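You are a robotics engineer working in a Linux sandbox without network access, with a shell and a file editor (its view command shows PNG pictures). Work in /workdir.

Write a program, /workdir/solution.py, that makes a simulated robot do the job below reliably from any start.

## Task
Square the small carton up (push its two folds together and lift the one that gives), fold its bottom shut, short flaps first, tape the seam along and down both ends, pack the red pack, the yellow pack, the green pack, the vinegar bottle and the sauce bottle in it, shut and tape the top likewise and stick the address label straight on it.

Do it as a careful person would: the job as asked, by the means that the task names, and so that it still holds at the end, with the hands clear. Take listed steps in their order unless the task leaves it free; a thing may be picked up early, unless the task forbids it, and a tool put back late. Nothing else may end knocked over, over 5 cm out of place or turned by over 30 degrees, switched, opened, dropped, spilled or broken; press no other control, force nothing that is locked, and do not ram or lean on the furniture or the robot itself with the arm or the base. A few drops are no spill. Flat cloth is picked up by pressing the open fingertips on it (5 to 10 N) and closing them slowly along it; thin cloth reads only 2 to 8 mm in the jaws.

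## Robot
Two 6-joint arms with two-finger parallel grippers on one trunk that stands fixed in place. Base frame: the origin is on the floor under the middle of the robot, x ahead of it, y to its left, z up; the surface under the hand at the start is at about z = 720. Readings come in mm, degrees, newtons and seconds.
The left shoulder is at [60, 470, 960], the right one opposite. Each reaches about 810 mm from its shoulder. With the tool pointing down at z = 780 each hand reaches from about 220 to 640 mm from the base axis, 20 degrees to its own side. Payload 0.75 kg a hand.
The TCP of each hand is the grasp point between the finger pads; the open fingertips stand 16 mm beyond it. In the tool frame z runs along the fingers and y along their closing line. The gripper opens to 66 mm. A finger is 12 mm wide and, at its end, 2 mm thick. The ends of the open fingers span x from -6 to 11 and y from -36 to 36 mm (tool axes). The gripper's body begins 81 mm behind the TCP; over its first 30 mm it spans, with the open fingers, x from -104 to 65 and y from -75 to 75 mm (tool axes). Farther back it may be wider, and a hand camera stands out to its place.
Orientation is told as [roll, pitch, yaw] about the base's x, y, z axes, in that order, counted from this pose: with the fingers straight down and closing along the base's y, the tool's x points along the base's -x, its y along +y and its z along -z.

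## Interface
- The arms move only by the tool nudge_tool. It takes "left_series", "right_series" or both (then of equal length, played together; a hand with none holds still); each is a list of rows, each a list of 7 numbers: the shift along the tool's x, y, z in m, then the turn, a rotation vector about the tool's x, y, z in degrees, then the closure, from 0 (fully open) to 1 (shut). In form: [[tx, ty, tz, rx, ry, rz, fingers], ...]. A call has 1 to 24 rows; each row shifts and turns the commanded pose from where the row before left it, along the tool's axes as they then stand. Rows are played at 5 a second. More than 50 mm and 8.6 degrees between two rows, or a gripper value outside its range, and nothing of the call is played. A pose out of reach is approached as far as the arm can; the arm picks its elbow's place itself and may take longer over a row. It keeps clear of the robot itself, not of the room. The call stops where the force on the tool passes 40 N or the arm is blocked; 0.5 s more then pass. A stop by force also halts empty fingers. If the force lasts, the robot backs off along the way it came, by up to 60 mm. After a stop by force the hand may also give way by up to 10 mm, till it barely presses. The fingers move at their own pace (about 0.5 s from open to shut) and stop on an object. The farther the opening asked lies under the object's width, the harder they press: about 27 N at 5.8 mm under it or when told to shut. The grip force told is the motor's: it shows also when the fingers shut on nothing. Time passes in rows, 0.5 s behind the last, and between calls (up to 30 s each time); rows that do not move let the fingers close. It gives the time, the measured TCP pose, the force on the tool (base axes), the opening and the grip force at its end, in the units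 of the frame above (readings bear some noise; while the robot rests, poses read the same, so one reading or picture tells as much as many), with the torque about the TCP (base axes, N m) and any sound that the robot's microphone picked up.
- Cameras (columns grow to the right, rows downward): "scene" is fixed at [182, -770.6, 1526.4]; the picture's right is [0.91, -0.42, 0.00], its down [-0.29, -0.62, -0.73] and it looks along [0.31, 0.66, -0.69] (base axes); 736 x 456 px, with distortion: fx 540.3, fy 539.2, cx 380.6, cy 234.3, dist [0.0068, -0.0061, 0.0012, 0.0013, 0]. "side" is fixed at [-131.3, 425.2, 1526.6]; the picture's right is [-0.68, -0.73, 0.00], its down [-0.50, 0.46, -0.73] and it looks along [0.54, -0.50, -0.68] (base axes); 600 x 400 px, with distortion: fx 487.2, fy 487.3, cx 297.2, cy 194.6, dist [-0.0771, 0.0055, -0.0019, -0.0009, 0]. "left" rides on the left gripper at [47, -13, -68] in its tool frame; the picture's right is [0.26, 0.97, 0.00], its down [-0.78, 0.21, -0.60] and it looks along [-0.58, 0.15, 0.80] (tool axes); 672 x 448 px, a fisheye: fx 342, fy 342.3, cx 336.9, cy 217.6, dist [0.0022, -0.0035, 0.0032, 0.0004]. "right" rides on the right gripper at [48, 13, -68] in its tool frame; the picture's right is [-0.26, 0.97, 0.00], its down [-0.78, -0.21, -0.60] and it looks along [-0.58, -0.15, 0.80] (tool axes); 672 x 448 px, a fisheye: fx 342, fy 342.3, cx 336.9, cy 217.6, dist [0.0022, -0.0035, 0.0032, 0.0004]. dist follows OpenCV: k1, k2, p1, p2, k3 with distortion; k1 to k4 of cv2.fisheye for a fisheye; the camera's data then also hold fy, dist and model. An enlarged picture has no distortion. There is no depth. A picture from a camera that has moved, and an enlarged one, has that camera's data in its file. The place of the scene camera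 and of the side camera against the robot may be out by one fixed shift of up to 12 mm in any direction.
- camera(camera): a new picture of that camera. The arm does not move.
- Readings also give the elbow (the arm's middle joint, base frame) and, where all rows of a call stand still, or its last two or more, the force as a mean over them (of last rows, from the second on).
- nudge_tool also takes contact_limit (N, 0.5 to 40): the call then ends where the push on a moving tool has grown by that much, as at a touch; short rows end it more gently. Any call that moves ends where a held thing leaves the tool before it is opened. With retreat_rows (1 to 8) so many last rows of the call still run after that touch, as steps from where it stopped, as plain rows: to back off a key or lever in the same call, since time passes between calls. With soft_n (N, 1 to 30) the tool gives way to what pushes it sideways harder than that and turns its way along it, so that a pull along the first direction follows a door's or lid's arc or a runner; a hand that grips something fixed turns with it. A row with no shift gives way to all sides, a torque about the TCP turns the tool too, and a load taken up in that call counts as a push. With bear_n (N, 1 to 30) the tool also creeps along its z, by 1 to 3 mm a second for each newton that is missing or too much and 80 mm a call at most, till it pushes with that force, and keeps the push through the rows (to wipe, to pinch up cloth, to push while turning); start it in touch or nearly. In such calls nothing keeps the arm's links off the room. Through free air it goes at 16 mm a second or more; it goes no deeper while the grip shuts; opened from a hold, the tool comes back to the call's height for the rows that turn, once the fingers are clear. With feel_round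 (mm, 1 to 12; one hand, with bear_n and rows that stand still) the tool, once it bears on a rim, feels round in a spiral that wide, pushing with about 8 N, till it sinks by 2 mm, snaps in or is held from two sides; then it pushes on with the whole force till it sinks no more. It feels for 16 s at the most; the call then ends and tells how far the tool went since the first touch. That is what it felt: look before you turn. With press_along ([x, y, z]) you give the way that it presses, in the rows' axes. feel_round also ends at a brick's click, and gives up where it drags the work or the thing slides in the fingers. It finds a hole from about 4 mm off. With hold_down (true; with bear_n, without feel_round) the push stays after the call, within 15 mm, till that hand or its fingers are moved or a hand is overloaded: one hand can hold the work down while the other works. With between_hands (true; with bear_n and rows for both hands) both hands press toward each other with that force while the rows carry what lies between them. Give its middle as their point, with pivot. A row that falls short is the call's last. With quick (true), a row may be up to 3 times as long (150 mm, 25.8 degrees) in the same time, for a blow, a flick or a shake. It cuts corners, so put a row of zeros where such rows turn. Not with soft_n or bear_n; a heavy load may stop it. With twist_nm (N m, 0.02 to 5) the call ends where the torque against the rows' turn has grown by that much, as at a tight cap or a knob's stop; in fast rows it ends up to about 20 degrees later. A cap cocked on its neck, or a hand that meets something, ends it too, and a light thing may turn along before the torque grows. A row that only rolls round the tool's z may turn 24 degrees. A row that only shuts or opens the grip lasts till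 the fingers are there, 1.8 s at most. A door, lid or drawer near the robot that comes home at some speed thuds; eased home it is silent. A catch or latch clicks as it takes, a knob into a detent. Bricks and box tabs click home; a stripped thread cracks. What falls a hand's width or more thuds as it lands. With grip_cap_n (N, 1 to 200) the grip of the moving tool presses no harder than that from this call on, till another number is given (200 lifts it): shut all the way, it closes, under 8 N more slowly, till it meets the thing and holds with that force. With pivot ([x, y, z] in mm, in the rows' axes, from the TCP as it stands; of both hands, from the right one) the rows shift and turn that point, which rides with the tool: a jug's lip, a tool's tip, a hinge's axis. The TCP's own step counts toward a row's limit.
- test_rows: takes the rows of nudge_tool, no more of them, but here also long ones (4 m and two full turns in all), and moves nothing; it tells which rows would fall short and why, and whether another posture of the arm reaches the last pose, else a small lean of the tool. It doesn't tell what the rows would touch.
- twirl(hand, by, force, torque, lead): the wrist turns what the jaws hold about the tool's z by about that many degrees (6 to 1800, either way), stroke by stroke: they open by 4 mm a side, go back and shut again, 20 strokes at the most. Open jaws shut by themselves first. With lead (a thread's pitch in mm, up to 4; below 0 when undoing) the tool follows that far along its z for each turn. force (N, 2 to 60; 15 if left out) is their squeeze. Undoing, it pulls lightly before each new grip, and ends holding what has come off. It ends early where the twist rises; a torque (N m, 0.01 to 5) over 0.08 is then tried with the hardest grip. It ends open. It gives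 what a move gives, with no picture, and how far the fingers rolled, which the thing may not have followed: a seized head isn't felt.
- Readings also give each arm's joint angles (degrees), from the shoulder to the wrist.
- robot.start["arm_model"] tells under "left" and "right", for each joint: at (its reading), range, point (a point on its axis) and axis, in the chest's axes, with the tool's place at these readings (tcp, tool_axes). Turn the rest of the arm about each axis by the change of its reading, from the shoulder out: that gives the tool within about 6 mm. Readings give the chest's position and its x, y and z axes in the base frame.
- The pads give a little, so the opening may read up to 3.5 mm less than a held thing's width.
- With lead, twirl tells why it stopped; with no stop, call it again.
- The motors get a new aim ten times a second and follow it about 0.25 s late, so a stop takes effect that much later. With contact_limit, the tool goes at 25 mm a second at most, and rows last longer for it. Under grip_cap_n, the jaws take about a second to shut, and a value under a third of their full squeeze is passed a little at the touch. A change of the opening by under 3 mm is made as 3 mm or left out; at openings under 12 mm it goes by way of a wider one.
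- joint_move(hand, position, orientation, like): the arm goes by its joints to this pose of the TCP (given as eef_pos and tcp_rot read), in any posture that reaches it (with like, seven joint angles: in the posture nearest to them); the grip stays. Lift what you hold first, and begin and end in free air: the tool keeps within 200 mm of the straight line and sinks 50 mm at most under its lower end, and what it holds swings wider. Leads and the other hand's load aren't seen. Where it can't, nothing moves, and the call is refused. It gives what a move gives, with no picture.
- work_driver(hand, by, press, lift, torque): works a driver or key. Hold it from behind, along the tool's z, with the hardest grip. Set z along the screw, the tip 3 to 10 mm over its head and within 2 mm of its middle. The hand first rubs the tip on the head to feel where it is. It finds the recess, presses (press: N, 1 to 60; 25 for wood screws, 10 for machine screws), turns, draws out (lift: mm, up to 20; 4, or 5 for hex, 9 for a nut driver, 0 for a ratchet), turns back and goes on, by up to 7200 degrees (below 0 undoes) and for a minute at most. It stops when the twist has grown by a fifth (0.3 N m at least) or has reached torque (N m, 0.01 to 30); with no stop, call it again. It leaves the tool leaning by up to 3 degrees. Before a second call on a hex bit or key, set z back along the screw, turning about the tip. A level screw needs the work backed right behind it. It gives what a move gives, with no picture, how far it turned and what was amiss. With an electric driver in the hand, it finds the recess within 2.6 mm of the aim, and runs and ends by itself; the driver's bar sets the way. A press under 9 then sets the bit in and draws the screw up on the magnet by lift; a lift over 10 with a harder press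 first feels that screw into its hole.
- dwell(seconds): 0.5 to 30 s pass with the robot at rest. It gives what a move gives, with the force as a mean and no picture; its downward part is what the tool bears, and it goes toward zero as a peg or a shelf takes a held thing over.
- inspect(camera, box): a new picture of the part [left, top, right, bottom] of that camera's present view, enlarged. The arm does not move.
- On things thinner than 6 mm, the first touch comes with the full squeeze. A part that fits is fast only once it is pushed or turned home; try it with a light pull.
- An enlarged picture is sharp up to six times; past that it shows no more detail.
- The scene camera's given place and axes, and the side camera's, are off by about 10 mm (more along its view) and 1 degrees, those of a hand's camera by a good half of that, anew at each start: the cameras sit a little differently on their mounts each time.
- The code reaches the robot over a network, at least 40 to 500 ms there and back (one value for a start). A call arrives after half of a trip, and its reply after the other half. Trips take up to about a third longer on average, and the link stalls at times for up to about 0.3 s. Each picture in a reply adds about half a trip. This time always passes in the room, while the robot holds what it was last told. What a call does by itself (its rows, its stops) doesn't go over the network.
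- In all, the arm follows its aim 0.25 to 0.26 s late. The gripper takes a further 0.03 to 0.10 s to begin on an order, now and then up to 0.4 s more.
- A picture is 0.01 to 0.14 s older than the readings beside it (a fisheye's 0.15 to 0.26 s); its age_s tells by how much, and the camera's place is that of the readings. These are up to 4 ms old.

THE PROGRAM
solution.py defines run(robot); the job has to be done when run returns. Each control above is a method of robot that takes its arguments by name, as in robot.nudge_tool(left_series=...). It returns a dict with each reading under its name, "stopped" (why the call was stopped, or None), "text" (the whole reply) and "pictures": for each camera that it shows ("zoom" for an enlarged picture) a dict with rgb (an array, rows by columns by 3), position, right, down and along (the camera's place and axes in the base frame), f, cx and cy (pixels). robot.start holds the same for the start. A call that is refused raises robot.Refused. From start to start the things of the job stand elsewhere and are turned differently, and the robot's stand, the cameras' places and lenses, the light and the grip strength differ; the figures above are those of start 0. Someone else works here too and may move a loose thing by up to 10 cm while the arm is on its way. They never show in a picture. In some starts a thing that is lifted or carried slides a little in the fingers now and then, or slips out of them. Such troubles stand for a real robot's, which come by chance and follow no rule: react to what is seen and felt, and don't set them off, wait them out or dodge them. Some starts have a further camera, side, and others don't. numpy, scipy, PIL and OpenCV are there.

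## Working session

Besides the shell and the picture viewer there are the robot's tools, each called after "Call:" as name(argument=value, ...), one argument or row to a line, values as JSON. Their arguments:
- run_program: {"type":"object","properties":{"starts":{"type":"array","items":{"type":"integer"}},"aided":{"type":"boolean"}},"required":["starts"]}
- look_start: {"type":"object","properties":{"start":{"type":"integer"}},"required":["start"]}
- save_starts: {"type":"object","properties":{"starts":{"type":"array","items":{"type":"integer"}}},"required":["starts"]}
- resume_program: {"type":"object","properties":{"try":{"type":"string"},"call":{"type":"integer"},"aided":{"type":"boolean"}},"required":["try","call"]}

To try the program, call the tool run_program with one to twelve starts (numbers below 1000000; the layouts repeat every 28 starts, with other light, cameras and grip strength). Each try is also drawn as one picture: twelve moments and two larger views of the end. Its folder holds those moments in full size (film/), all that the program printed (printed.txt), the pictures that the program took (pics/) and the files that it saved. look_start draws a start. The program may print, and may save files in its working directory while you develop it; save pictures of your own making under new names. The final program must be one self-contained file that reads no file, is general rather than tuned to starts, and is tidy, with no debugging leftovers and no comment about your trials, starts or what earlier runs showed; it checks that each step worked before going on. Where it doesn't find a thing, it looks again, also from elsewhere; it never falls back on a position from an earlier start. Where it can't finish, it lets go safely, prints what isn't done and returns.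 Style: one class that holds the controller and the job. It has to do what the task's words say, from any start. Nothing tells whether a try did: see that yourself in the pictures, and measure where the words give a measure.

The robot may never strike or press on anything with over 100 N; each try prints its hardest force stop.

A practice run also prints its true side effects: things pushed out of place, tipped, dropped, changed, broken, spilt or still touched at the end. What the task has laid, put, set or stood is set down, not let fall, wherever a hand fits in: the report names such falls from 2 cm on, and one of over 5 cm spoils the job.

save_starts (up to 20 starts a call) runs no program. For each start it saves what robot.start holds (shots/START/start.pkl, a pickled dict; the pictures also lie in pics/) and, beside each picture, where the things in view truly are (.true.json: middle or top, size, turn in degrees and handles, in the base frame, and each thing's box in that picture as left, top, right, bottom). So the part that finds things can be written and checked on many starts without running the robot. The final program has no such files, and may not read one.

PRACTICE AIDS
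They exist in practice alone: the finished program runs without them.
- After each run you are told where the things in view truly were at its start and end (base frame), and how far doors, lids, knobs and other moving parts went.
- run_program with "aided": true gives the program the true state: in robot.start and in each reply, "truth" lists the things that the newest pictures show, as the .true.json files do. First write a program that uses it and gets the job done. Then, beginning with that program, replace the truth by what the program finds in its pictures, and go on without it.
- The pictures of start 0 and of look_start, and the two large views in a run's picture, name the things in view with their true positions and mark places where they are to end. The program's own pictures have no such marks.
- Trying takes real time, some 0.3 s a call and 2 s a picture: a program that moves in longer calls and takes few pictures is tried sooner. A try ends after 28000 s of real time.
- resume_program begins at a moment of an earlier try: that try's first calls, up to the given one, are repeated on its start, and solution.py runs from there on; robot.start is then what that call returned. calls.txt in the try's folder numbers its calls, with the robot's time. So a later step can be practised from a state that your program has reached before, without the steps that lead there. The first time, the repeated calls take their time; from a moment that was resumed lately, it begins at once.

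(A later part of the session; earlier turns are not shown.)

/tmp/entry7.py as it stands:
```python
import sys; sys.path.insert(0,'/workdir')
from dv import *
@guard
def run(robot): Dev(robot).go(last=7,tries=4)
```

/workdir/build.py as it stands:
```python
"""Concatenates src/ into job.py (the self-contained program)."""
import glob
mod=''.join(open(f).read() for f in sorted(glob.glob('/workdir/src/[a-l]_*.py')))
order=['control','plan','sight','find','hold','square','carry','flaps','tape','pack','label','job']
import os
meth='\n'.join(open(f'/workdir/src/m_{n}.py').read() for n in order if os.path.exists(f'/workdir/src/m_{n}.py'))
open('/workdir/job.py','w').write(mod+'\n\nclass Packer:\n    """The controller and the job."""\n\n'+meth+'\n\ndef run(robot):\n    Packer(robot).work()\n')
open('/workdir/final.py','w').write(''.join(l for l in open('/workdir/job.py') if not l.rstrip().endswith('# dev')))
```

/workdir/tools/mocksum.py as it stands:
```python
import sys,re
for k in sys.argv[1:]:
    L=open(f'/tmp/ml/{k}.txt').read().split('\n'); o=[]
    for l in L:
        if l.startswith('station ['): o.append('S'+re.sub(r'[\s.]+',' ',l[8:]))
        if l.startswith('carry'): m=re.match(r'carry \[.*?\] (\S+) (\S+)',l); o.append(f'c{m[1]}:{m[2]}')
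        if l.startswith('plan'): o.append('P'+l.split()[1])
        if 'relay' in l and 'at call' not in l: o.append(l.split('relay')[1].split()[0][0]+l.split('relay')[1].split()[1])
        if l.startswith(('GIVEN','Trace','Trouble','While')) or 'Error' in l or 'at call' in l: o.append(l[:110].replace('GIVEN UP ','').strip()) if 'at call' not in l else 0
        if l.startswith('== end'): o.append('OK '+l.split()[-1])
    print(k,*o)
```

```bash
cd /workdir && python3 build.py && ls -la final.py solution.py && wc -l final.py && awk 'length>121' final.py | wc -l && grep -n "# dev\|truth\|open(\|pickle" final.py | head; cat tools/mockall.sh; ls /tmp/entry7.py
```

```text
-rw-r--r-- 1 agent agent 118666 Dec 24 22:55 final.py
-rw-r--r-- 1 agent agent 117646 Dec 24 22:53 solution.py
2174 final.py
0
#!/bin/bash
cd /workdir; mkdir -p /tmp/ml; export OMP_NUM_THREADS=1 OPENBLAS_NUM_THREADS=1
echo $@ | tr ' ' '\n' | xargs -P2 -I{} sh -c 'python3 mock.py {} > /tmp/ml/{}.txt 2>&1'
/tmp/entry7.py
```

```bash
cd /workdir && diff /tmp/final_114.py final.py
```

```text
228a229,230
> # How far the roller keeps to the left of its way (mm).
> GUN_CREEP = 4.5
1451a1454,1462
>     def carry_way(self, box, goal, turn, n):
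>         """The box's way, bent to the left as far as a corner would else swing down on the label's feeder."""
>         frames, boxes, k = self.box_way(box, goal, turn, n)
>         feeder = block(self.things['feeder'], *self.shapes['feeder'])
>         spare = distance(place(boxes[k > 0.5], self.box_points(30)), [feeder]).min()
>         swerve = np.clip(16 - spare, 0, 25) * (turn != 0) * np.minimum(k / 0.6, 1)
>         swerve[-1] = 0
>         return pose(np.outer(swerve, Y)) @ frames, pose(np.outer(swerve, Y)) @ boxes, k
> 
1467,1469c1478,1481
<         frames, boxes, k = self.box_way(box, goal, turn, 7)
<         room = distance(place(boxes, self.box_points(30)), self.obstacles('box', 'table'))[1:].min() + 5
<         room = min(room, self.inland(frames[-1, :3, 3]) - 65)
---
>         frames, boxes, k = self.carry_way(box, goal, turn, 7)
>         spare = distance(place(boxes, self.box_points(30)), self.obstacles('box', 'table'))
>         room = min(np.interp(spare[1:-1].min(), [-2, 8, 12, 60], [0, 6, 17, 65]), spare[-1] + 4,
>                    self.inland(frames[-1, :3, 3]) - 65)
1498c1510
<         frames, boxes, k = self.box_way(self.things['box'], goal, turn, 25 if turn else 13)
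---
>         frames, boxes, k = self.carry_way(self.things['box'], goal, turn, 25 if turn else 13)
1516a1529
>         self.move(at(-1, up=20), step=5)
1754c1767
<         return touching(np.outer(way[:, 0], X) + np.outer(way[:, 1], Z), rot(Y, way[:, 2]) @ rot(X, 90), ROLLER)
---
>         return touching(way[:, :2] @ [X, Z] - GUN_CREEP * Y, rot(Y, way[:, 2]) @ rot(X, 90), ROLLER)
1800c1813,1816
<         """The left hand's camera, which looks along the seam, shows how the gun has shifted in the jaws."""
---
>         """The left hand's camera, which looks along the seam, shows how the gun has shifted in the jaws.
> 
>         A gun whose tail does not yet rest on the hand turns about half way there once the roller is pressed on.
>         """
1804c1820,1822
<             self.taken['right'] = (name, home, inv(T) @ self.tool('right'), least)
---
>             grip = inv(T) @ self.tool('right')
>             left_to_turn = max(52 - atan(grip[0, 2], -grip[2, 2]), 0)
>             self.taken['right'] = (name, home, pose(grip[:3, 3], rot(Y, -left_to_turn / 2) @ grip[:3, :3]), least)
2134c2152
<         for again in range(4):
---
>         for again in range(6):
```

```bash
cd /workdir && export ENTRY=/tmp/entry7.py; time tools/mockall.sh 25 8 16 27; python3 tools/mocksum.py 25 8 16 27
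```

```text
25 P27 S[340 -70 -36 ] 21 c-90:28/23 c0:21/16 S[370 -85 -41 ] 8 c-90:9/9 c-90:8/9 l8 r20 OK 21
8 P3 P3 S[ 340 -145 -45 ] 14 c-90:10/10 S[ 340 -175 -45 ] 4 c-90:6/15 c-90:4/28 l22 OK 28
16 P21 P21 S[ 415 -100 -45 ] 5 c-90:12/26 S[ 430 -145 -41 ] 10 c90:26/59 c90:10/56 l8 r20 OK 15
27 P20 P20 S[ 415 -115 -41 ] 8 c-90:40/40 c0:16/57 S[ 430 -130 -41 ] 8 c90:14/60 c90:8/42 l7 r20 OK 17
real	0m45.716s
user	1m19.739s
sys	0m1.657s
```

```bash
cd /workdir && cp final.py solution.py && cp final.py /tmp/final_117.py && rm -rf /tmp/src_117 && cp -r src /tmp/src_117 && python3 -c "import solution"
```

```text
(no output)
```

Call:
run_program(
  starts=[264,265,266,267,268,269,270,271,272,273,274,277],
)

```text
start 264: the program ran to its end; ended at 1440 s after 1073 calls; force stops 0; side effects: none; picture: runs/117_start264/film.png
truly, at the start (base frame, mm): small carton middle [363.0, -131.0, 722.0], turned -68.0 degrees; red pack middle [285.0, 213.0, 782.0], turned -61.0 degrees; small carton inside top [306.0, -154.0, 798.0], turned -68.0 degrees; yellow pack middle [348.0, 252.0, 782.0], turned -58.0 degrees; green pack middle [412.0, 292.0, 782.0], turned -55.0 degrees; vinegar bottle middle [360.0, 148.0, 772.0], turned -58.0 degrees; sauce bottle middle [437.0, 195.0, 772.0], turned -58.0 degrees; address label middle [467.0, -456.0, 795.0], turned -92.0 degrees; small carton left bottom flap middle [255.0, -136.0, 728.0], turned to 0.0 degrees (shut 90.0, open 0.0); small carton left wall middle [350.0, -98.0, 728.0], turned to 2.0 degrees (shut 90.0, open 0.0); small carton front bottom flap middle [265.0, -170.0, 722.0], turned to 0.0 degrees (shut 90.0, open 0.0); small carton left top flap middle [446.0, -60.0, 728.0], turned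 to 0.0 degrees (shut 90.0, open 0.0); sampler tray middle [369.0, 218.0, 727.0], turned -58.0 degrees; small carton front top flap middle [462.0, -91.0, 722.0], turned to 0.0 degrees (shut 90.0, open 0.0); small carton back bottom flap middle [320.0, -309.0, 731.0], turned to 0.0 degrees (shut 90.0, open 0.0); small carton back wall middle [419.0, -270.0, 731.0], turned to 178.0 degrees (shut 90.0, open 0.0)
truly, at the end (base frame, mm): small carton middle [420.0, -89.0, 790.0], turned -41.0 degrees; red pack middle [320.0, -125.0, 783.0], turned -135.0 degrees; small carton inside top [370.0, -147.0, 728.0], turned -41.0 degrees; yellow pack middle [363.0, -158.0, 780.0], turned -131.0 degrees; green pack middle [403.0, -190.0, 783.0], turned -126.0 degrees; vinegar bottle middle [388.0, -97.0, 769.0], turned -128.0 degrees; sauce bottle middle [418.0, -121.0, 769.0], turned 58.0 degrees; address label middle [346.0, -174.0, 860.0], turned 49.0 degrees; small carton back top flap middle [347.0, -178.0, 858.0], turned to 90.1 degrees (shut 90.0, open 0.0); small carton right top flap middle [426.0, -197.0, 854.0], turned to 89.8 degrees (shut 90.0, open 0.0); small carton back wall middle [322.0, -207.0, 790.0], turned to 91.3 degrees (shut 90.0, open 0.0); small carton front top flap middle [395.0, -118.0, 858.0], turned to 90.1 degrees (shut 90.0, open 0.0); small carton left top flap middle [316.0, -99.0, 854.0], turned to 89.8 degrees (shut 90.0, open 0.0); small carton right wall middle [455.0, -221.0, 790.0], turned to 88.7 degrees (shut 90.0, open 0.0); sampler tray middle [370.0, 218.0, 727.0], turned -58.0 degrees; label feeder middle [493.0, -456.0, 757.0], turned -92.0 degrees
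truly, parts that move: small carton left bottom flap turns from 90 (shut) to 0 (open) degrees: 0 at the start, 0 to 98.7 on the way, 89.7 at the end; small carton left wall turns from 90 (shut) to 0 (open) degrees: 2 at the start, 2 to 135 on the way, 88.7 at the end; small carton front bottom flap turns from 90 (shut) to 0 (open) degrees: 0 at the start, 0 to 90.3 on the way, 90 at the end; small carton left top flap turns from 90 (shut) to 0 (open) degrees: 0 at the start, 0 to 100.1 on the way, 89.8 at the end; small carton front top flap turns from 90 (shut) to 0 (open) degrees: 0 at the start, 0 to 90.3 on the way, 90.1 at the end; small carton back bottom flap turns from 90 (shut) to 0 (open) degrees: 0 at the start, 0 to 90.4 on the way, 90 at the end; small carton back wall turns from 90 (shut) to 0 (open) degrees: 178 at the start, 45 to 178 on the way, 91.3 at the end; bench scale tare button slides from 0 (shut) to 2 (open) mm: -0 at the start, -0 to -0 on the way, -0 at the end
The carton is packed, taped and labelled.

start 265: the program ran to its end; ended at 1795 s after 1082 calls; force stops 0; side effects: none; picture: runs/117_start265/film.png
truly, at the start (base frame, mm): small carton middle [396.0, 50.0, 722.0], turned -91.0 degrees; red pack middle [400.0, 326.0, 782.0], turned 91.0 degrees; small carton inside top [334.0, 52.0, 798.0], turned -91.0 degrees; yellow pack middle [325.0, 320.0, 782.0], turned 94.0 degrees; green pack middle [250.0, 314.0, 782.0], turned 97.0 degrees; vinegar bottle middle [363.0, 418.0, 772.0], turned 94.0 degrees; sauce bottle middle [273.0, 411.0, 772.0], turned 94.0 degrees; address label middle [442.0, -327.0, 795.0], turned -86.0 degrees; small carton front bottom flap middle [289.0, 53.0, 722.0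], turned to 0.0 degrees (shut 90.0, open 0.0); small carton left bottom flap middle [294.0, 88.0, 728.0], turned to 0.0 degrees (shut 90.0, open 0.0); small carton back bottom flap middle [286.0, -97.0, 731.0], turned to 0.0 degrees (shut 90.0, open 0.0); small carton left wall middle [396.0, 85.0, 728.0], turned to 2.0 degrees (shut 90.0, open 0.0); small carton back wall middle [392.0, -100.0, 731.0], turned to 178.0 degrees (shut 90.0, open 0.0); small carton right wall middle [391.0, -135.0, 724.0], turned to 2.0 degrees (shut 90.0, open 0.0); small carton left top flap middle [499.0, 83.0, 728.0], turned to 0.0 degrees (shut 90.0, open 0.0); small carton front top flap middle [502.0, 48.0, 722.0], turned to 0.0 degrees (shut 90.0, open 0.0)
truly, at the end (base frame, mm): small carton middle [410.0, -30.0, 790.0], turned -42.0 degrees; red pack middle [313.0, -63.0, 783.0], turned -134.0 degrees; yellow pack middle [355.0, -97.0, 780.0], turned 48.0 degrees; green pack middle [392.0, -132.0, 783.0], turned 55.0 degrees; vinegar bottle middle [380.0, -37.0, 769.0], turned 23.0 degrees; sauce bottle middle [411.0, -59.0, 769.0], turned 172.0 degrees; address label middle [386.0, -70.0, 860.0], turned 49.0 degrees; small carton back top flap middle [337.0, -120.0, 858.0], turned to 90.1 degrees (shut 90.0, open 0.0); small carton right top flap middle [415.0, -139.0, 854.0], turned to 89.8 degrees (shut 90.0, open 0.0); small carton back wall middle [312.0, -148.0, 790.0], turned to 92.0 degrees (shut 90.0, open 0.0); sampler tray middle [322.0, 360.0, 727.0], turned 94.0 degrees; label feeder middle [468.0, -325.0, 757.0], turned -86.0 degrees; small carton right wall middle [445.0, -163.0, 790.0], turned to 88.0 degrees (shut 90.0, open 0.0); small carton front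 top flap middle [385.0, -59.0, 858.0], turned to 90.2 degrees (shut 90.0, open 0.0); small carton left top flap middle [307.0, -39.0, 854.0], turned to 89.8 degrees (shut 90.0, open 0.0); red tape gun middle [505.0, -474.0, 749.0], turned 11.0 degrees
truly, parts that move: small carton front bottom flap turns from 90 (shut) to 0 (open) degrees: 0 at the start, -2 to 90.3 on the way, 90 at the end; small carton left bottom flap turns from 90 (shut) to 0 (open) degrees: 0 at the start, 0 to 99.1 on the way, 89.7 at the end; small carton back bottom flap turns from 90 (shut) to 0 (open) degrees: 0 at the start, -2.4 to 90.3 on the way, 90 at the end; small carton left wall turns from 90 (shut) to 0 (open) degrees: 2 at the start, 2 to 135 on the way, 88 at the end; small carton back wall turns from 90 (shut) to 0 (open) degrees: 178 at the start, 45 to 178 on the way, 92 at the end; small carton right wall turns from 90 (shut) to 0 (open) degrees: 2 at the start, 2 to 135 on the way, 88 at the end; small carton left top flap turns from 90 (shut) to 0 (open) degrees: 0 at the start, 0 to 99.6 on the way, 89.8 at the end; small carton front top flap turns from 90 (shut) to 0 (open) degrees: 0 at the start, 0 to 90.3 on the way, 90.2 at the end
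The carton is packed, taped and labelled.

start 266: the program ran to its end; ended at 1673 s after 1086 calls; force stops 0; side effects: none; picture: runs/117_start266/film.png
truly, at the start (base frame, mm): red pack middle [464.0, 396.0, 782.0], turned 130.0 degrees; small carton inside top [361.0, 74.0, 798.0], turned -109.0 degrees; yellow pack middle [409.0, 345.0, 782.0], turned 133.0 degrees; green pack middle [354.0, 294.0, 782.0], turned 136.0 degrees; vinegar bottle middle [377.0, 445.0, 772.0], turned 133.0 degrees; sauce bottle middle [311.0, 384.0, 772.0], turned 133.0 degrees; address label middle [457.0, -319.0, 795.0], turned -81.0 degrees; small carton back bottom flap middle [270.0, -54.0, 731.0], turned to 0.0 degrees (shut 90.0, open 0.0); small carton front bottom flap middle [319.0, 88.0, 722.0], turned to 0.0 degrees (shut 90.0, open 0.0); small carton left bottom flap middle [335.0, 120.0, 728.0], turned to 0.0 degrees (shut 90.0, open 0.0); small carton back wall middle [371.0, -88.0, 731.0], turned to 178.0 degrees (shut 90.0, open 0.0); small carton left wall middle [431.0, 86.0, 728.0], turned to 2.0 degrees (shut 90.0, open 0.0); small carton back top flap middle [471.0, -123.0, 731.0], turned to 0.0 degrees (shut 90.0, open 0.0); small carton front top flap middle [520.0, 18.0, 722.0], turned to 0.0 degrees (shut 90.0, open 0.0); small carton left top flap middle [528.0, 53.0, 728.0], turned to 0.0 degrees (shut 90.0, open 0.0); sampler tray middle [382.0, 374.0, 727.0], turned 133.0 degrees
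truly, at the end (base frame, mm): small carton middle [405.0, -41.0, 790.0], turned -40.0 degrees; red pack middle [307.0, -76.0, 783.0], turned -133.0 degrees; small carton inside top [356.0, -101.0, 728.0], turned -40.0 degrees; green pack middle [388.0, -144.0, 783.0], turned -125.0 degrees; vinegar bottle middle [376.0, -52.0, 771.0], turned 119.0 degrees; address label middle [381.0, -78.0, 860.0], turned 51.0 degrees; small carton back top flap middle [332.0, -131.0, 858.0], turned to 90.2 degrees (shut 90.0, open 0.0); small carton right top flap middle [413.0, -148.0, 854.0], turned to 89.9 degrees (shut 90.0, open 0.0); small carton back wall middle [308.0, -160.0, 790.0], turned to 90.3 degrees (shut 90.0, open 0.0); small carton front top flap middle [381.0, -71.0, 858.0], turned to 90.2 degrees (shut 90.0, open 0.0); small carton right wall middle [443.0, -172.0, 790.0], turned to 89.7 degrees (shut 90.0, open 0.0); sampler tray middle [382.0, 374.0, 727.0], turned 133.0 degrees; label feeder middle [483.0, -315.0, 757.0], turned -81.0 degrees; small carton left top flap middle [300.0, -54.0, 854.0], turned to 89.9 degrees (shut 90.0, open 0.0); red tape gun middle [486.0, -472.0, 749.0], turned 10.0 degrees; small carton back bottom flap middle [332.0, -131.0, 722.0], turned to 90.0 degrees (shut 90.0, open 0.0)
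truly, parts that move: small carton back bottom flap turns from 90 (shut) to 0 (open) degrees: 0 at the start, 0 to 90.3 on the way, 90 at the end; small carton front bottom flap turns from 90 (shut) to 0 (open) degrees: 0 at the start, 0 to 90.3 on the way, 90 at the end; small carton left bottom flap turns from 90 (shut) to 0 (open) degrees: 0 at the start, 0 to 98.5 on the way, 89.7 at the end; small carton back wall turns from 90 (shut) to 0 (open) degrees: 178 at the start, 45 to 178 on the way, 90.3 at the end; small carton left wall turns from 90 (shut) to 0 (open) degrees: 2 at the start, 2 to 135 on the way, 89.7 at the end; small carton back top flap turns from 90 (shut) to 0 (open) degrees: 0 at the start, -0.3 to 90.3 on the way, 90.2 at the end; small carton front top flap turns from 90 (shut) to 0 (open) degrees: 0 at the start, 0 to 90.4 on the way, 90.2 at the end; small carton left top flap turns from 90 (shut) to 0 (open) degrees: 0 at the start, 0 to 101.5 on the way, 89.9 at the end
The carton is packed, taped and labelled.

start 267: the program ran to its end; ended at 1502 s after 1001 calls; force stops 0; side effects: none; picture: runs/117_start267/film.png
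truly, at the start (base frame, mm): small carton middle [426.0, -46.0, 722.0], turned -78.0 degrees; red pack middle [275.0, 272.0, 782.0], turned -68.0 degrees; small carton inside top [365.0, -58.0, 798.0], turned -78.0 degrees; yellow pack middle [343.0, 303.0, 782.0], turned -65.0 degrees; green pack middle [412.0, 334.0, 782.0], turned -62.0 degrees; vinegar bottle middle [342.0, 198.0, 772.0], turned -65.0 degrees; sauce bottle middle [424.0, 236.0, 772.0], turned -65.0 degrees; address label middle [460.0, -375.0, 795.0], turned -83.0 degrees; small carton left bottom flap middle [318.0, -32.0, 728.0], turned to 0.0 degrees (shut 90.0, open 0.0); small carton front bottom flap middle [322.0, -67.0, 722.0], turned to 0.0 degrees (shut 90.0, open 0.0); small carton left wall middle [419.0, -12.0, 728.0], turned to 2.0 degrees (shut 90.0, open 0.0); sampler tray middle [360.0, 267.0, 727.0], turned -65.0 degrees; small carton back bottom flap middle [351.0, -214.0, 731.0], turned to 0.0 degrees (shut 90.0, open 0.0); small carton back wall middle [456.0, -193.0, 731.0], turned to 178.0 degrees (shut 90.0, open 0.0); small carton left top flap middle [519.0, 9.0, 728.0], turned to 0.0 degrees (shut 90.0, open 0.0); small carton front top flap middle [530.0, -25.0, 722.0], turned to 0.0 degrees (shut 90.0, open 0.0)
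truly, at the end (base frame, mm): small carton middle [426.0, -93.0, 790.0], turned -43.0 degrees; red pack middle [326.0, -119.0, 783.0], turned -137.0 degrees; small carton inside top [374.0, -150.0, 728.0], turned -43.0 degrees; yellow pack middle [363.0, -160.0, 780.0], turned -133.0 degrees; green pack middle [405.0, -192.0, 783.0], turned 47.0 degrees; vinegar bottle middle [397.0, -99.0, 771.0], turned -80.0 degrees; sauce bottle middle [424.0, -123.0, 769.0], turned 102.0 degrees; address label middle [399.0, -128.0, 860.0], turned 48.0 degrees; small carton back top flap middle [348.0, -179.0, 858.0], turned to 90.2 degrees (shut 90.0, open 0.0); small carton right top flap middle [428.0, -200.0, 854.0], turned to 89.9 degrees (shut 90.0, open 0.0); small carton back wall middle [322.0, -207.0, 790.0], turned to 90.4 degrees (shut 90.0, open 0.0); small carton front top flap middle [400.0, -121.0, 858.0], turned to 90.2 degrees (shut 90.0, open 0.0); small carton left top flap middle [320.0, -100.0, 854.0], turned to 89.9 degrees (shut 90.0, open 0.0); sampler tray middle [360.0, 267.0, 727.0], turned -65.0 degrees; label feeder middle [486.0, -372.0, 757.0], turned -83.0 degrees; small carton back bottom flap middle [348.0, -179.0, 722.0], turned to 90.0 degrees (shut 90.0, open 0.0)
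truly, parts that move: small carton left bottom flap turns from 90 (shut) to 0 (open) degrees: 0 at the start, 0 to 100.5 on the way, 89.7 at the end; small carton front bottom flap turns from 90 (shut) to 0 (open) degrees: 0 at the start, 0 to 90.3 on the way, 90 at the end; small carton left wall turns from 90 (shut) to 0 (open) degrees: 2 at the start, 2 to 135 on the way, 89.6 at the end; small carton back bottom flap turns from 90 (shut) to 0 (open) degrees: 0 at the start, 0 to 90.3 on the way, 90 at the end; small carton back wall turns from 90 (shut) to 0 (open) degrees: 178 at the start, 45 to 178 on the way, 90.4 at the end; small carton left top flap turns from 90 (shut) to 0 (open) degrees: 0 at the start, 0 to 100.4 on the way, 89.9 at the end; small carton front top flap turns from 90 (shut) to 0 (open) degrees: 0 at the start, 0 to 90.3 on the way, 90.2 at the end; small carton right bottom flap turns from 90 (shut) to 0 (open) degrees: -0 at the start, -0 to 99.2 on the way, 89.7 at the end
The carton is packed, taped and labelled.

start 268: the program ran to its end; ended at 1635 s after 1150 calls; force stops 0; side effects: none; picture: runs/117_start268/film.png
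truly, at the start (base frame, mm): small carton middle [473.0, 4.0, 722.0], turned -83.0 degrees; red pack middle [458.0, 444.0, 782.0], turned -130.0 degrees; small carton inside top [411.0, -3.0, 798.0], turned -83.0 degrees; yellow pack middle [518.0, 399.0, 782.0], turned -127.0 degrees; green pack middle [578.0, 354.0, 782.0], turned -124.0 degrees; vinegar bottle middle [425.0, 349.0, 772.0], turned -127.0 degrees; sauce bottle middle [498.0, 296.0, 772.0], turned -127.0 degrees; address label middle [601.0, -319.0, 795.0], turned -92.0 degrees; small carton left bottom flap middle [367.0, 28.0, 728.0], turned to 0.0 degrees (shut 90.0, open 0.0); small carton front bottom flap middle [367.0, -8.0, 722.0], turned to 0.0 degrees (shut 90.0, open 0.0); small carton back bottom flap middle [384.0, -157.0, 731.0], turned to 0.0 degrees (shut 90.0, open 0.0); small carton right bottom flap middle [392.0, -191.0, 724.0], turned to -0.0 degrees (shut 90.0, open 0.0); small carton left wall middle [469.0, 39.0, 728.0], turned to 2.0 degrees (shut 90.0, open 0.0); small carton back wall middle [490.0, -145.0, 731.0], turned to 178.0 degrees (shut 90.0, open 0.0); small carton right wall middle [494.0, -180.0, 724.0], turned to 2.0 degrees (shut 90.0, open 0.0); small carton left top flap middle [570.0, 51.0, 728.0], turned to 0.0 degrees (shut 90.0, open 0.0)
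truly, at the end (base frame, mm): small carton middle [483.0, -78.0, 790.0], turned -41.0 degrees; red pack middle [384.0, -108.0, 783.0], turned -135.0 degrees; small carton inside top [432.0, -136.0, 728.0], turned -41.0 degrees; yellow pack middle [425.0, -145.0, 780.0], turned -132.0 degrees; green pack middle [468.0, -182.0, 783.0], turned 52.0 degrees; vinegar bottle middle [454.0, -85.0, 771.0], turned -141.0 degrees; sauce bottle middle [481.0, -108.0, 769.0], turned -168.0 degrees; address label middle [420.0, -168.0, 860.0], turned 49.0 degrees; small carton back top flap middle [406.0, -165.0, 858.0], turned to 90.1 degrees (shut 90.0, open 0.0); small carton right top flap middle [487.0, -185.0, 854.0], turned to 89.8 degrees (shut 90.0, open 0.0); small carton back wall middle [381.0, -194.0, 790.0], turned to 90.3 degrees (shut 90.0, open 0.0); small carton left top flap middle [377.0, -87.0, 854.0], turned to 89.8 degrees (shut 90.0, open 0.0); small carton front top flap middle [457.0, -107.0, 858.0], turned to 90.1 degrees (shut 90.0, open 0.0); small carton right wall middle [516.0, -210.0, 790.0], turned to 89.7 degrees (shut 90.0, open 0.0); sampler tray middle [494.0, 367.0, 727.0], turned -127.0 degrees; small carton left wall middle [348.0, -62.0, 790.0], turned to 89.7 degrees (shut 90.0, open 0.0)
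truly, parts that move: small carton left bottom flap turns from 90 (shut) to 0 (open) degrees: 0 at the start, 0 to 105.8 on the way, 89.7 at the end; small carton front bottom flap turns from 90 (shut) to 0 (open) degrees: 0 at the start, 0 to 90.3 on the way, 90 at the end; small carton back bottom flap turns from 90 (shut) to 0 (open) degrees: 0 at the start, 0 to 90.3 on the way, 90 at the end; small carton right bottom flap turns from 90 (shut) to 0 (open) degrees: -0 at the start, -0 to 99.3 on the way, 89.7 at the end; small carton left wall turns from 90 (shut) to 0 (open) degrees: 2 at the start, 2 to 135 on the way, 89.7 at the end; small carton back wall turns from 90 (shut) to 0 (open) degrees: 178 at the start, 45 to 178 on the way, 90.3 at the end; small carton right wall turns from 90 (shut) to 0 (open) degrees: 2 at the start, 2 to 135 on the way, 89.7 at the end; small carton left top flap turns from 90 (shut) to 0 (open) degrees: 0 at the start, 0 to 101.6 on the way, 89.8 at the end
The carton is packed, taped and labelled.

start 269: the program ran to its end; ended at 1635 s after 1154 calls; force stops 0; side effects: none; picture: runs/117_start269/film.png
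truly, at the start (base frame, mm): small carton middle [420.0, 18.0, 722.0], turned -77.0 degrees; red pack middle [547.0, 380.0, 782.0], turned 129.0 degrees; small carton inside top [359.0, 4.0, 798.0], turned -77.0 degrees; yellow pack middle [491.0, 330.0, 782.0], turned 132.0 degrees; green pack middle [435.0, 280.0, 782.0], turned 135.0 degrees; vinegar bottle middle [462.0, 431.0, 772.0], turned 132.0 degrees; sauce bottle middle [394.0, 371.0, 772.0], turned 132.0 degrees; address label middle [452.0, -312.0, 795.0], turned -102.0 degrees; small carton front bottom flap middle [316.0, -6.0, 722.0], turned to 0.0 degrees (shut 90.0, open 0.0); small carton left bottom flap middle [312.0, 29.0, 728.0], turned to 0.0 degrees (shut 90.0, open 0.0); small carton left wall middle [412.0, 52.0, 728.0], turned to 2.0 degrees (shut 90.0, open 0.0); small carton back bottom flap middle [350.0, -152.0, 731.0], turned to 0.0 degrees (shut 90.0, open 0.0); small carton back wall middle [454.0, -128.0, 731.0], turned to 178.0 degrees (shut 90.0, open 0.0); sampler tray middle [465.0, 360.0, 727.0], turned 132.0 degrees; small carton left top flap middle [512.0, 75.0, 728.0], turned to 0.0 degrees (shut 90.0, open 0.0); small carton front top flap middle [523.0, 42.0, 722.0], turned to 0.0 degrees (shut 90.0, open 0.0)
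truly, at the end (base frame, mm): small carton middle [432.0, -52.0, 790.0], turned -41.0 degrees; red pack middle [335.0, -82.0, 783.0], turned -136.0 degrees; small carton inside top [383.0, -110.0, 728.0], turned -41.0 degrees; yellow pack middle [374.0, -113.0, 780.0], turned -131.0 degrees; green pack middle [414.0, -150.0, 783.0], turned -126.0 degrees; vinegar bottle middle [406.0, -57.0, 771.0], turned -89.0 degrees; sauce bottle middle [431.0, -81.0, 769.0], turned -88.0 degrees; address label middle [408.0, -83.0, 860.0], turned 49.0 degrees; small carton back top flap middle [358.0, -140.0, 858.0], turned to 90.1 degrees (shut 90.0, open 0.0); small carton back wall middle [333.0, -169.0, 790.0], turned to 90.3 degrees (shut 90.0, open 0.0); small carton front top flap middle [408.0, -81.0, 858.0], turned to 90.1 degrees (shut 90.0, open 0.0); small carton left top flap middle [327.0, -62.0, 854.0], turned to 89.8 degrees (shut 90.0, open 0.0); label feeder middle [477.0, -317.0, 757.0], turned -102.0 degrees; sampler tray middle [465.0, 360.0, 727.0], turned 132.0 degrees; small carton back bottom flap middle [358.0, -140.0, 722.0], turned to 90.0 degrees (shut 90.0, open 0.0); small carton left wall middle [298.0, -38.0, 790.0], turned to 89.7 degrees (shut 90.0, open 0.0)
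truly, parts that move: small carton front bottom flap turns from 90 (shut) to 0 (open) degrees: 0 at the start, 0 to 90.3 on the way, 90 at the end; small carton left bottom flap turns from 90 (shut) to 0 (open) degrees: 0 at the start, 0 to 100.5 on the way, 89.7 at the end; small carton left wall turns from 90 (shut) to 0 (open) degrees: 2 at the start, 2 to 135 on the way, 89.7 at the end; small carton back bottom flap turns from 90 (shut) to 0 (open) degrees: 0 at the start, 0 to 90.4 on the way, 90 at the end; small carton back wall turns from 90 (shut) to 0 (open) degrees: 178 at the start, 45 to 178 on the way, 90.3 at the end; small carton left top flap turns from 90 (shut) to 0 (open) degrees: 0 at the start, 0 to 99.1 on the way, 89.8 at the end; small carton front top flap turns from 90 (shut) to 0 (open) degrees: 0 at the start, 0 to 90.4 on the way, 90.1 at the end; small carton back top flap turns from 90 (shut) to 0 (open) degrees: 0 at the start, -0.7 to 90.3 on the way, 90.1 at the end
The carton is packed, taped and labelled.

start 270: the program ran to its end; ended at 1524 s after 1035 calls; force stops 0; side effects: none; picture: runs/117_start270/film.png
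truly, at the start (base frame, mm): small carton middle [450.0, -36.0, 722.0], turned -85.0 degrees; red pack middle [563.0, 187.0, 782.0], turned 36.0 degrees; small carton inside top [388.0, -42.0, 798.0], turned -85.0 degrees; yellow pack middle [515.0, 245.0, 782.0], turned 39.0 degrees; green pack middle [467.0, 303.0, 782.0], turned 42.0 degrees; vinegar bottle middle [617.0, 270.0, 772.0], turned 39.0 degrees; sauce bottle middle [560.0, 340.0, 772.0], turned 39.0 degrees; address label middle [471.0, -416.0, 795.0], turned -91.0 degrees; small carton back bottom flap middle [356.0, -195.0, 731.0], turned to 0.0 degrees (shut 90.0, open 0.0); small carton front bottom flap middle [344.0, -45.0, 722.0], turned to 0.0 degrees (shut 90.0, open 0.0); small carton left bottom flap middle [345.0, -10.0, 728.0], turned to 0.0 degrees (shut 90.0, open 0.0); small carton back wall middle [462.0, -186.0, 731.0], turned to 178.0 degrees (shut 90.0, open 0.0); small carton left wall middle [447.0, -1.0, 728.0], turned to 2.0 degrees (shut 90.0, open 0.0); small carton back top flap middle [568.0, -177.0, 731.0], turned to 0.0 degrees (shut 90.0, open 0.0); small carton front top flap middle [556.0, -27.0, 722.0], turned to 0.0 degrees (shut 90.0, open 0.0); small carton left top flap middle [549.0, 7.0, 728.0], turned to 0.0 degrees (shut 90.0, open 0.0)
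truly, at the end (base frame, mm): small carton middle [434.0, -109.0, 790.0], turned -42.0 degrees; red pack middle [332.0, -139.0, 783.0], turned -135.0 degrees; small carton inside top [382.0, -166.0, 728.0], turned -42.0 degrees; yellow pack middle [374.0, -172.0, 780.0], turned 48.0 degrees; green pack middle [428.0, -201.0, 783.0], turned 31.0 degrees; vinegar bottle middle [404.0, -114.0, 769.0], turned -125.0 degrees; sauce bottle middle [430.0, -140.0, 769.0], turned -2.0 degrees; address label middle [409.0, -144.0, 860.0], turned 49.0 degrees; small carton back top flap middle [357.0, -195.0, 858.0], turned to 90.1 degrees (shut 90.0, open 0.0); small carton back wall middle [331.0, -224.0, 790.0], turned to 90.3 degrees (shut 90.0, open 0.0); small carton front top flap middle [408.0, -137.0, 858.0], turned to 90.2 degrees (shut 90.0, open 0.0); small carton left top flap middle [328.0, -117.0, 854.0], turned to 89.8 degrees (shut 90.0, open 0.0); label feeder middle [497.0, -417.0, 757.0], turned -91.0 degrees; small carton left wall middle [299.0, -92.0, 790.0], turned to 89.7 degrees (shut 90.0, open 0.0); small carton back bottom flap middle [357.0, -195.0, 722.0], turned to 90.0 degrees (shut 90.0, open 0.0); small carton left bottom flap middle [328.0, -117.0, 725.0], turned to 89.7 degrees (shut 90.0, open 0.0)
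truly, parts that move: small carton back bottom flap turns from 90 (shut) to 0 (open) degrees: 0 at the start, -1.5 to 90.3 on the way, 90 at the end; small carton front bottom flap turns from 90 (shut) to 0 (open) degrees: 0 at the start, -1.5 to 90.3 on the way, 90 at the end; small carton left bottom flap turns from 90 (shut) to 0 (open) degrees: 0 at the start, 0 to 98.8 on the way, 89.7 at the end; small carton back wall turns from 90 (shut) to 0 (open) degrees: 178 at the start, 45 to 178 on the way, 90.3 at the end; small carton left wall turns from 90 (shut) to 0 (open) degrees: 2 at the start, 2 to 135 on the way, 89.7 at the end; small carton back top flap turns from 90 (shut) to 0 (open) degrees: 0 at the start, 0 to 90.3 on the way, 90.1 at the end; small carton front top flap turns from 90 (shut) to 0 (open) degrees: 0 at the start, 0 to 90.3 on the way, 90.2 at the end; small carton left top flap turns from 90 (shut) to 0 (open) degrees: 0 at the start, 0 to 101.4 on the way, 89.8 at the end
The carton is packed, taped and labelled.

start 271: the program ran to its end; ended at 1856 s after 1011 calls; force stops 0; side effects: none; picture: runs/117_start271/film.png
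truly, at the start (base frame, mm): small carton middle [372.0, -12.0, 722.0], turned -89.0 degrees; red pack middle [451.0, 188.0, 782.0], turned 67.0 degrees; small carton inside top [310.0, -13.0, 798.0], turned -89.0 degrees; yellow pack middle [380.0, 213.0, 782.0], turned 70.0 degrees; green pack middle [309.0, 238.0, 782.0], turned 73.0 degrees; vinegar bottle middle [454.0, 287.0, 772.0], turned 70.0 degrees; sauce bottle middle [369.0, 317.0, 772.0], turned 70.0 degrees; address label middle [444.0, -362.0, 795.0], turned -89.0 degrees; small carton left wall middle [371.0, 23.0, 728.0], turned to 2.0 degrees (shut 90.0, open 0.0); small carton left bottom flap middle [269.0, 22.0, 728.0], turned to 0.0 degrees (shut 90.0, open 0.0); small carton front bottom flap middle [265.0, -14.0, 722.0], turned to 0.0 degrees (shut 90.0, open 0.0); small carton back wall middle [374.0, -162.0, 731.0], turned to 178.0 degrees (shut 90.0, open 0.0); small carton back bottom flap middle [267.0, -163.0, 731.0], turned to 0.0 degrees (shut 90.0, open 0.0); small carton left top flap middle [474.0, 24.0, 728.0], turned to 0.0 degrees (shut 90.0, open 0.0); small carton front top flap middle [478.0, -11.0, 722.0], turned to 0.0 degrees (shut 90.0, open 0.0); sampler tray middle [393.0, 251.0, 727.0], turned 70.0 degrees
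truly, at the end (base frame, mm): small carton middle [421.0, -79.0, 790.0], turned -42.0 degrees; red pack middle [330.0, -96.0, 783.0], turned -110.0 degrees; small carton inside top [371.0, -136.0, 728.0], turned -42.0 degrees; yellow pack middle [365.0, -147.0, 780.0], turned -133.0 degrees; vinegar bottle middle [392.0, -84.0, 769.0], turned -151.0 degrees; sauce bottle middle [420.0, -107.0, 769.0], turned 0.0 degrees; address label middle [397.0, -115.0, 860.0], turned 49.0 degrees; small carton back top flap middle [346.0, -166.0, 858.0], turned to 90.1 degrees (shut 90.0, open 0.0); small carton right top flap middle [426.0, -186.0, 854.0], turned to 89.9 degrees (shut 90.0, open 0.0); small carton back wall middle [321.0, -195.0, 790.0], turned to 90.7 degrees (shut 90.0, open 0.0); small carton front top flap middle [396.0, -107.0, 858.0], turned to 90.2 degrees (shut 90.0, open 0.0); small carton left top flap middle [316.0, -88.0, 854.0], turned to 89.9 degrees (shut 90.0, open 0.0); small carton right wall middle [455.0, -211.0, 790.0], turned to 89.3 degrees (shut 90.0, open 0.0); label feeder middle [469.0, -362.0, 757.0], turned -89.0 degrees; sampler tray middle [393.0, 250.0, 727.0], turned 70.0 degrees; small carton back bottom flap middle [346.0, -166.0, 722.0], turned to 90.0 degrees (shut 90.0, open 0.0)
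truly, parts that move: small carton left wall turns from 90 (shut) to 0 (open) degrees: 2 at the start, 2 to 135 on the way, 89.3 at the end; small carton left bottom flap turns from 90 (shut) to 0 (open) degrees: 0 at the start, 0 to 98.7 on the way, 89.7 at the end; small carton front bottom flap turns from 90 (shut) to 0 (open) degrees: 0 at the start, 0 to 90.3 on the way, 90 at the end; small carton back wall turns from 90 (shut) to 0 (open) degrees: 178 at the start, 45 to 178 on the way, 90.7 at the end; small carton back bottom flap turns from 90 (shut) to 0 (open) degrees: 0 at the start, 0 to 90.3 on the way, 90 at the end; small carton left top flap turns from 90 (shut) to 0 (open) degrees: 0 at the start, 0 to 101 on the way, 89.9 at the end; small carton front top flap turns from 90 (shut) to 0 (open) degrees: 0 at the start, 0 to 90.4 on the way, 90.2 at the end; small carton right wall turns from 90 (shut) to 0 (open) degrees: 2 at the start, 2 to 135 on the way, 89.3 at the end
The carton is packed, taped and labelled.

start 272: the program ran to its end; ended at 1658 s after 1036 calls; force stops 0; side effects: none; picture: runs/117_start272/film.png
truly, at the start (base frame, mm): small carton middle [446.0, -42.0, 722.0], turned -101.0 degrees; red pack middle [467.0, 227.0, 782.0], turned -5.0 degrees; small carton inside top [385.0, -30.0, 798.0], turned -101.0 degrees; yellow pack middle [470.0, 302.0, 782.0], turned -2.0 degrees; green pack middle [472.0, 377.0, 782.0], turned 1.0 degrees; vinegar bottle middle [563.0, 254.0, 772.0], turned -2.0 degrees; sauce bottle middle [566.0, 344.0, 772.0], turned -2.0 degrees; address label middle [385.0, -375.0, 795.0], turned -88.0 degrees; small carton front bottom flap middle [341.0, -22.0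, 722.0], turned to 0.0 degrees (shut 90.0, open 0.0); small carton left bottom flap middle [352.0, 12.0, 728.0], turned to 0.0 degrees (shut 90.0, open 0.0); small carton back bottom flap middle [312.0, -169.0, 731.0], turned to 0.0 degrees (shut 90.0, open 0.0); small carton left wall middle [452.0, -8.0, 728.0], turned to 2.0 degrees (shut 90.0, open 0.0); small carton back wall middle [417.0, -189.0, 731.0], turned to 178.0 degrees (shut 90.0, open 0.0); small carton left top flap middle [553.0, -27.0, 728.0], turned to 0.0 degrees (shut 90.0, open 0.0); small carton front top flap middle [550.0, -62.0, 722.0], turned to 0.0 degrees (shut 90.0, open 0.0); small carton back top flap middle [521.0, -210.0, 731.0], turned to 0.0 degrees (shut 90.0, open 0.0)
truly, at the end (base frame, mm): small carton middle [419.0, -93.0, 790.0], turned -40.0 degrees; red pack middle [323.0, -129.0, 783.0], turned -136.0 degrees; small carton inside top [370.0, -152.0, 728.0], turned -40.0 degrees; yellow pack middle [363.0, -159.0, 780.0], turned -131.0 degrees; green pack middle [406.0, -195.0, 783.0], turned 53.0 degrees; vinegar bottle middle [389.0, -99.0, 769.0], turned -71.0 degrees; sauce bottle middle [420.0, -121.0, 769.0], turned -40.0 degrees; address label middle [389.0, -127.0, 860.0], turned 51.0 degrees; small carton back top flap middle [348.0, -184.0, 858.0], turned to 90.1 degrees (shut 90.0, open 0.0); small carton right top flap middle [427.0, -200.0, 854.0], turned to 89.8 degrees (shut 90.0, open 0.0); small carton back wall middle [323.0, -213.0, 790.0], turned to 91.3 degrees (shut 90.0, open 0.0); small carton front top flap middle [395.0, -122.0, 858.0], turned to 90.1 degrees (shut 90.0, open 0.0); small carton left top flap middle [315.0, -105.0, 854.0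], turned to 89.8 degrees (shut 90.0, open 0.0); label feeder middle [410.0, -374.0, 757.0], turned -88.0 degrees; small carton left wall middle [285.0, -81.0, 790.0], turned to 88.7 degrees (shut 90.0, open 0.0); small carton back bottom flap middle [348.0, -184.0, 722.0], turned to 90.0 degrees (shut 90.0, open 0.0)
truly, parts that move: small carton front bottom flap turns from 90 (shut) to 0 (open) degrees: 0 at the start, 0 to 90.3 on the way, 90 at the end; small carton left bottom flap turns from 90 (shut) to 0 (open) degrees: 0 at the start, 0 to 99 on the way, 89.7 at the end; small carton back bottom flap turns from 90 (shut) to 0 (open) degrees: 0 at the start, 0 to 90.3 on the way, 90 at the end; small carton left wall turns from 90 (shut) to 0 (open) degrees: 2 at the start, 2 to 135 on the way, 88.7 at the end; small carton back wall turns from 90 (shut) to 0 (open) degrees: 178 at the start, 45 to 178 on the way, 91.3 at the end; small carton left top flap turns from 90 (shut) to 0 (open) degrees: 0 at the start, 0 to 98.7 on the way, 89.8 at the end; small carton front top flap turns from 90 (shut) to 0 (open) degrees: 0 at the start, 0 to 90.3 on the way, 90.1 at the end; small carton back top flap turns from 90 (shut) to 0 (open) degrees: 0 at the start, -0.2 to 90.3 on the way, 90.1 at the end
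The carton is packed, taped and labelled.

start 273: the program ran to its end; ended at 1702 s after 1001 calls; force stops 0; side effects: none; picture: runs/117_start273/film.png
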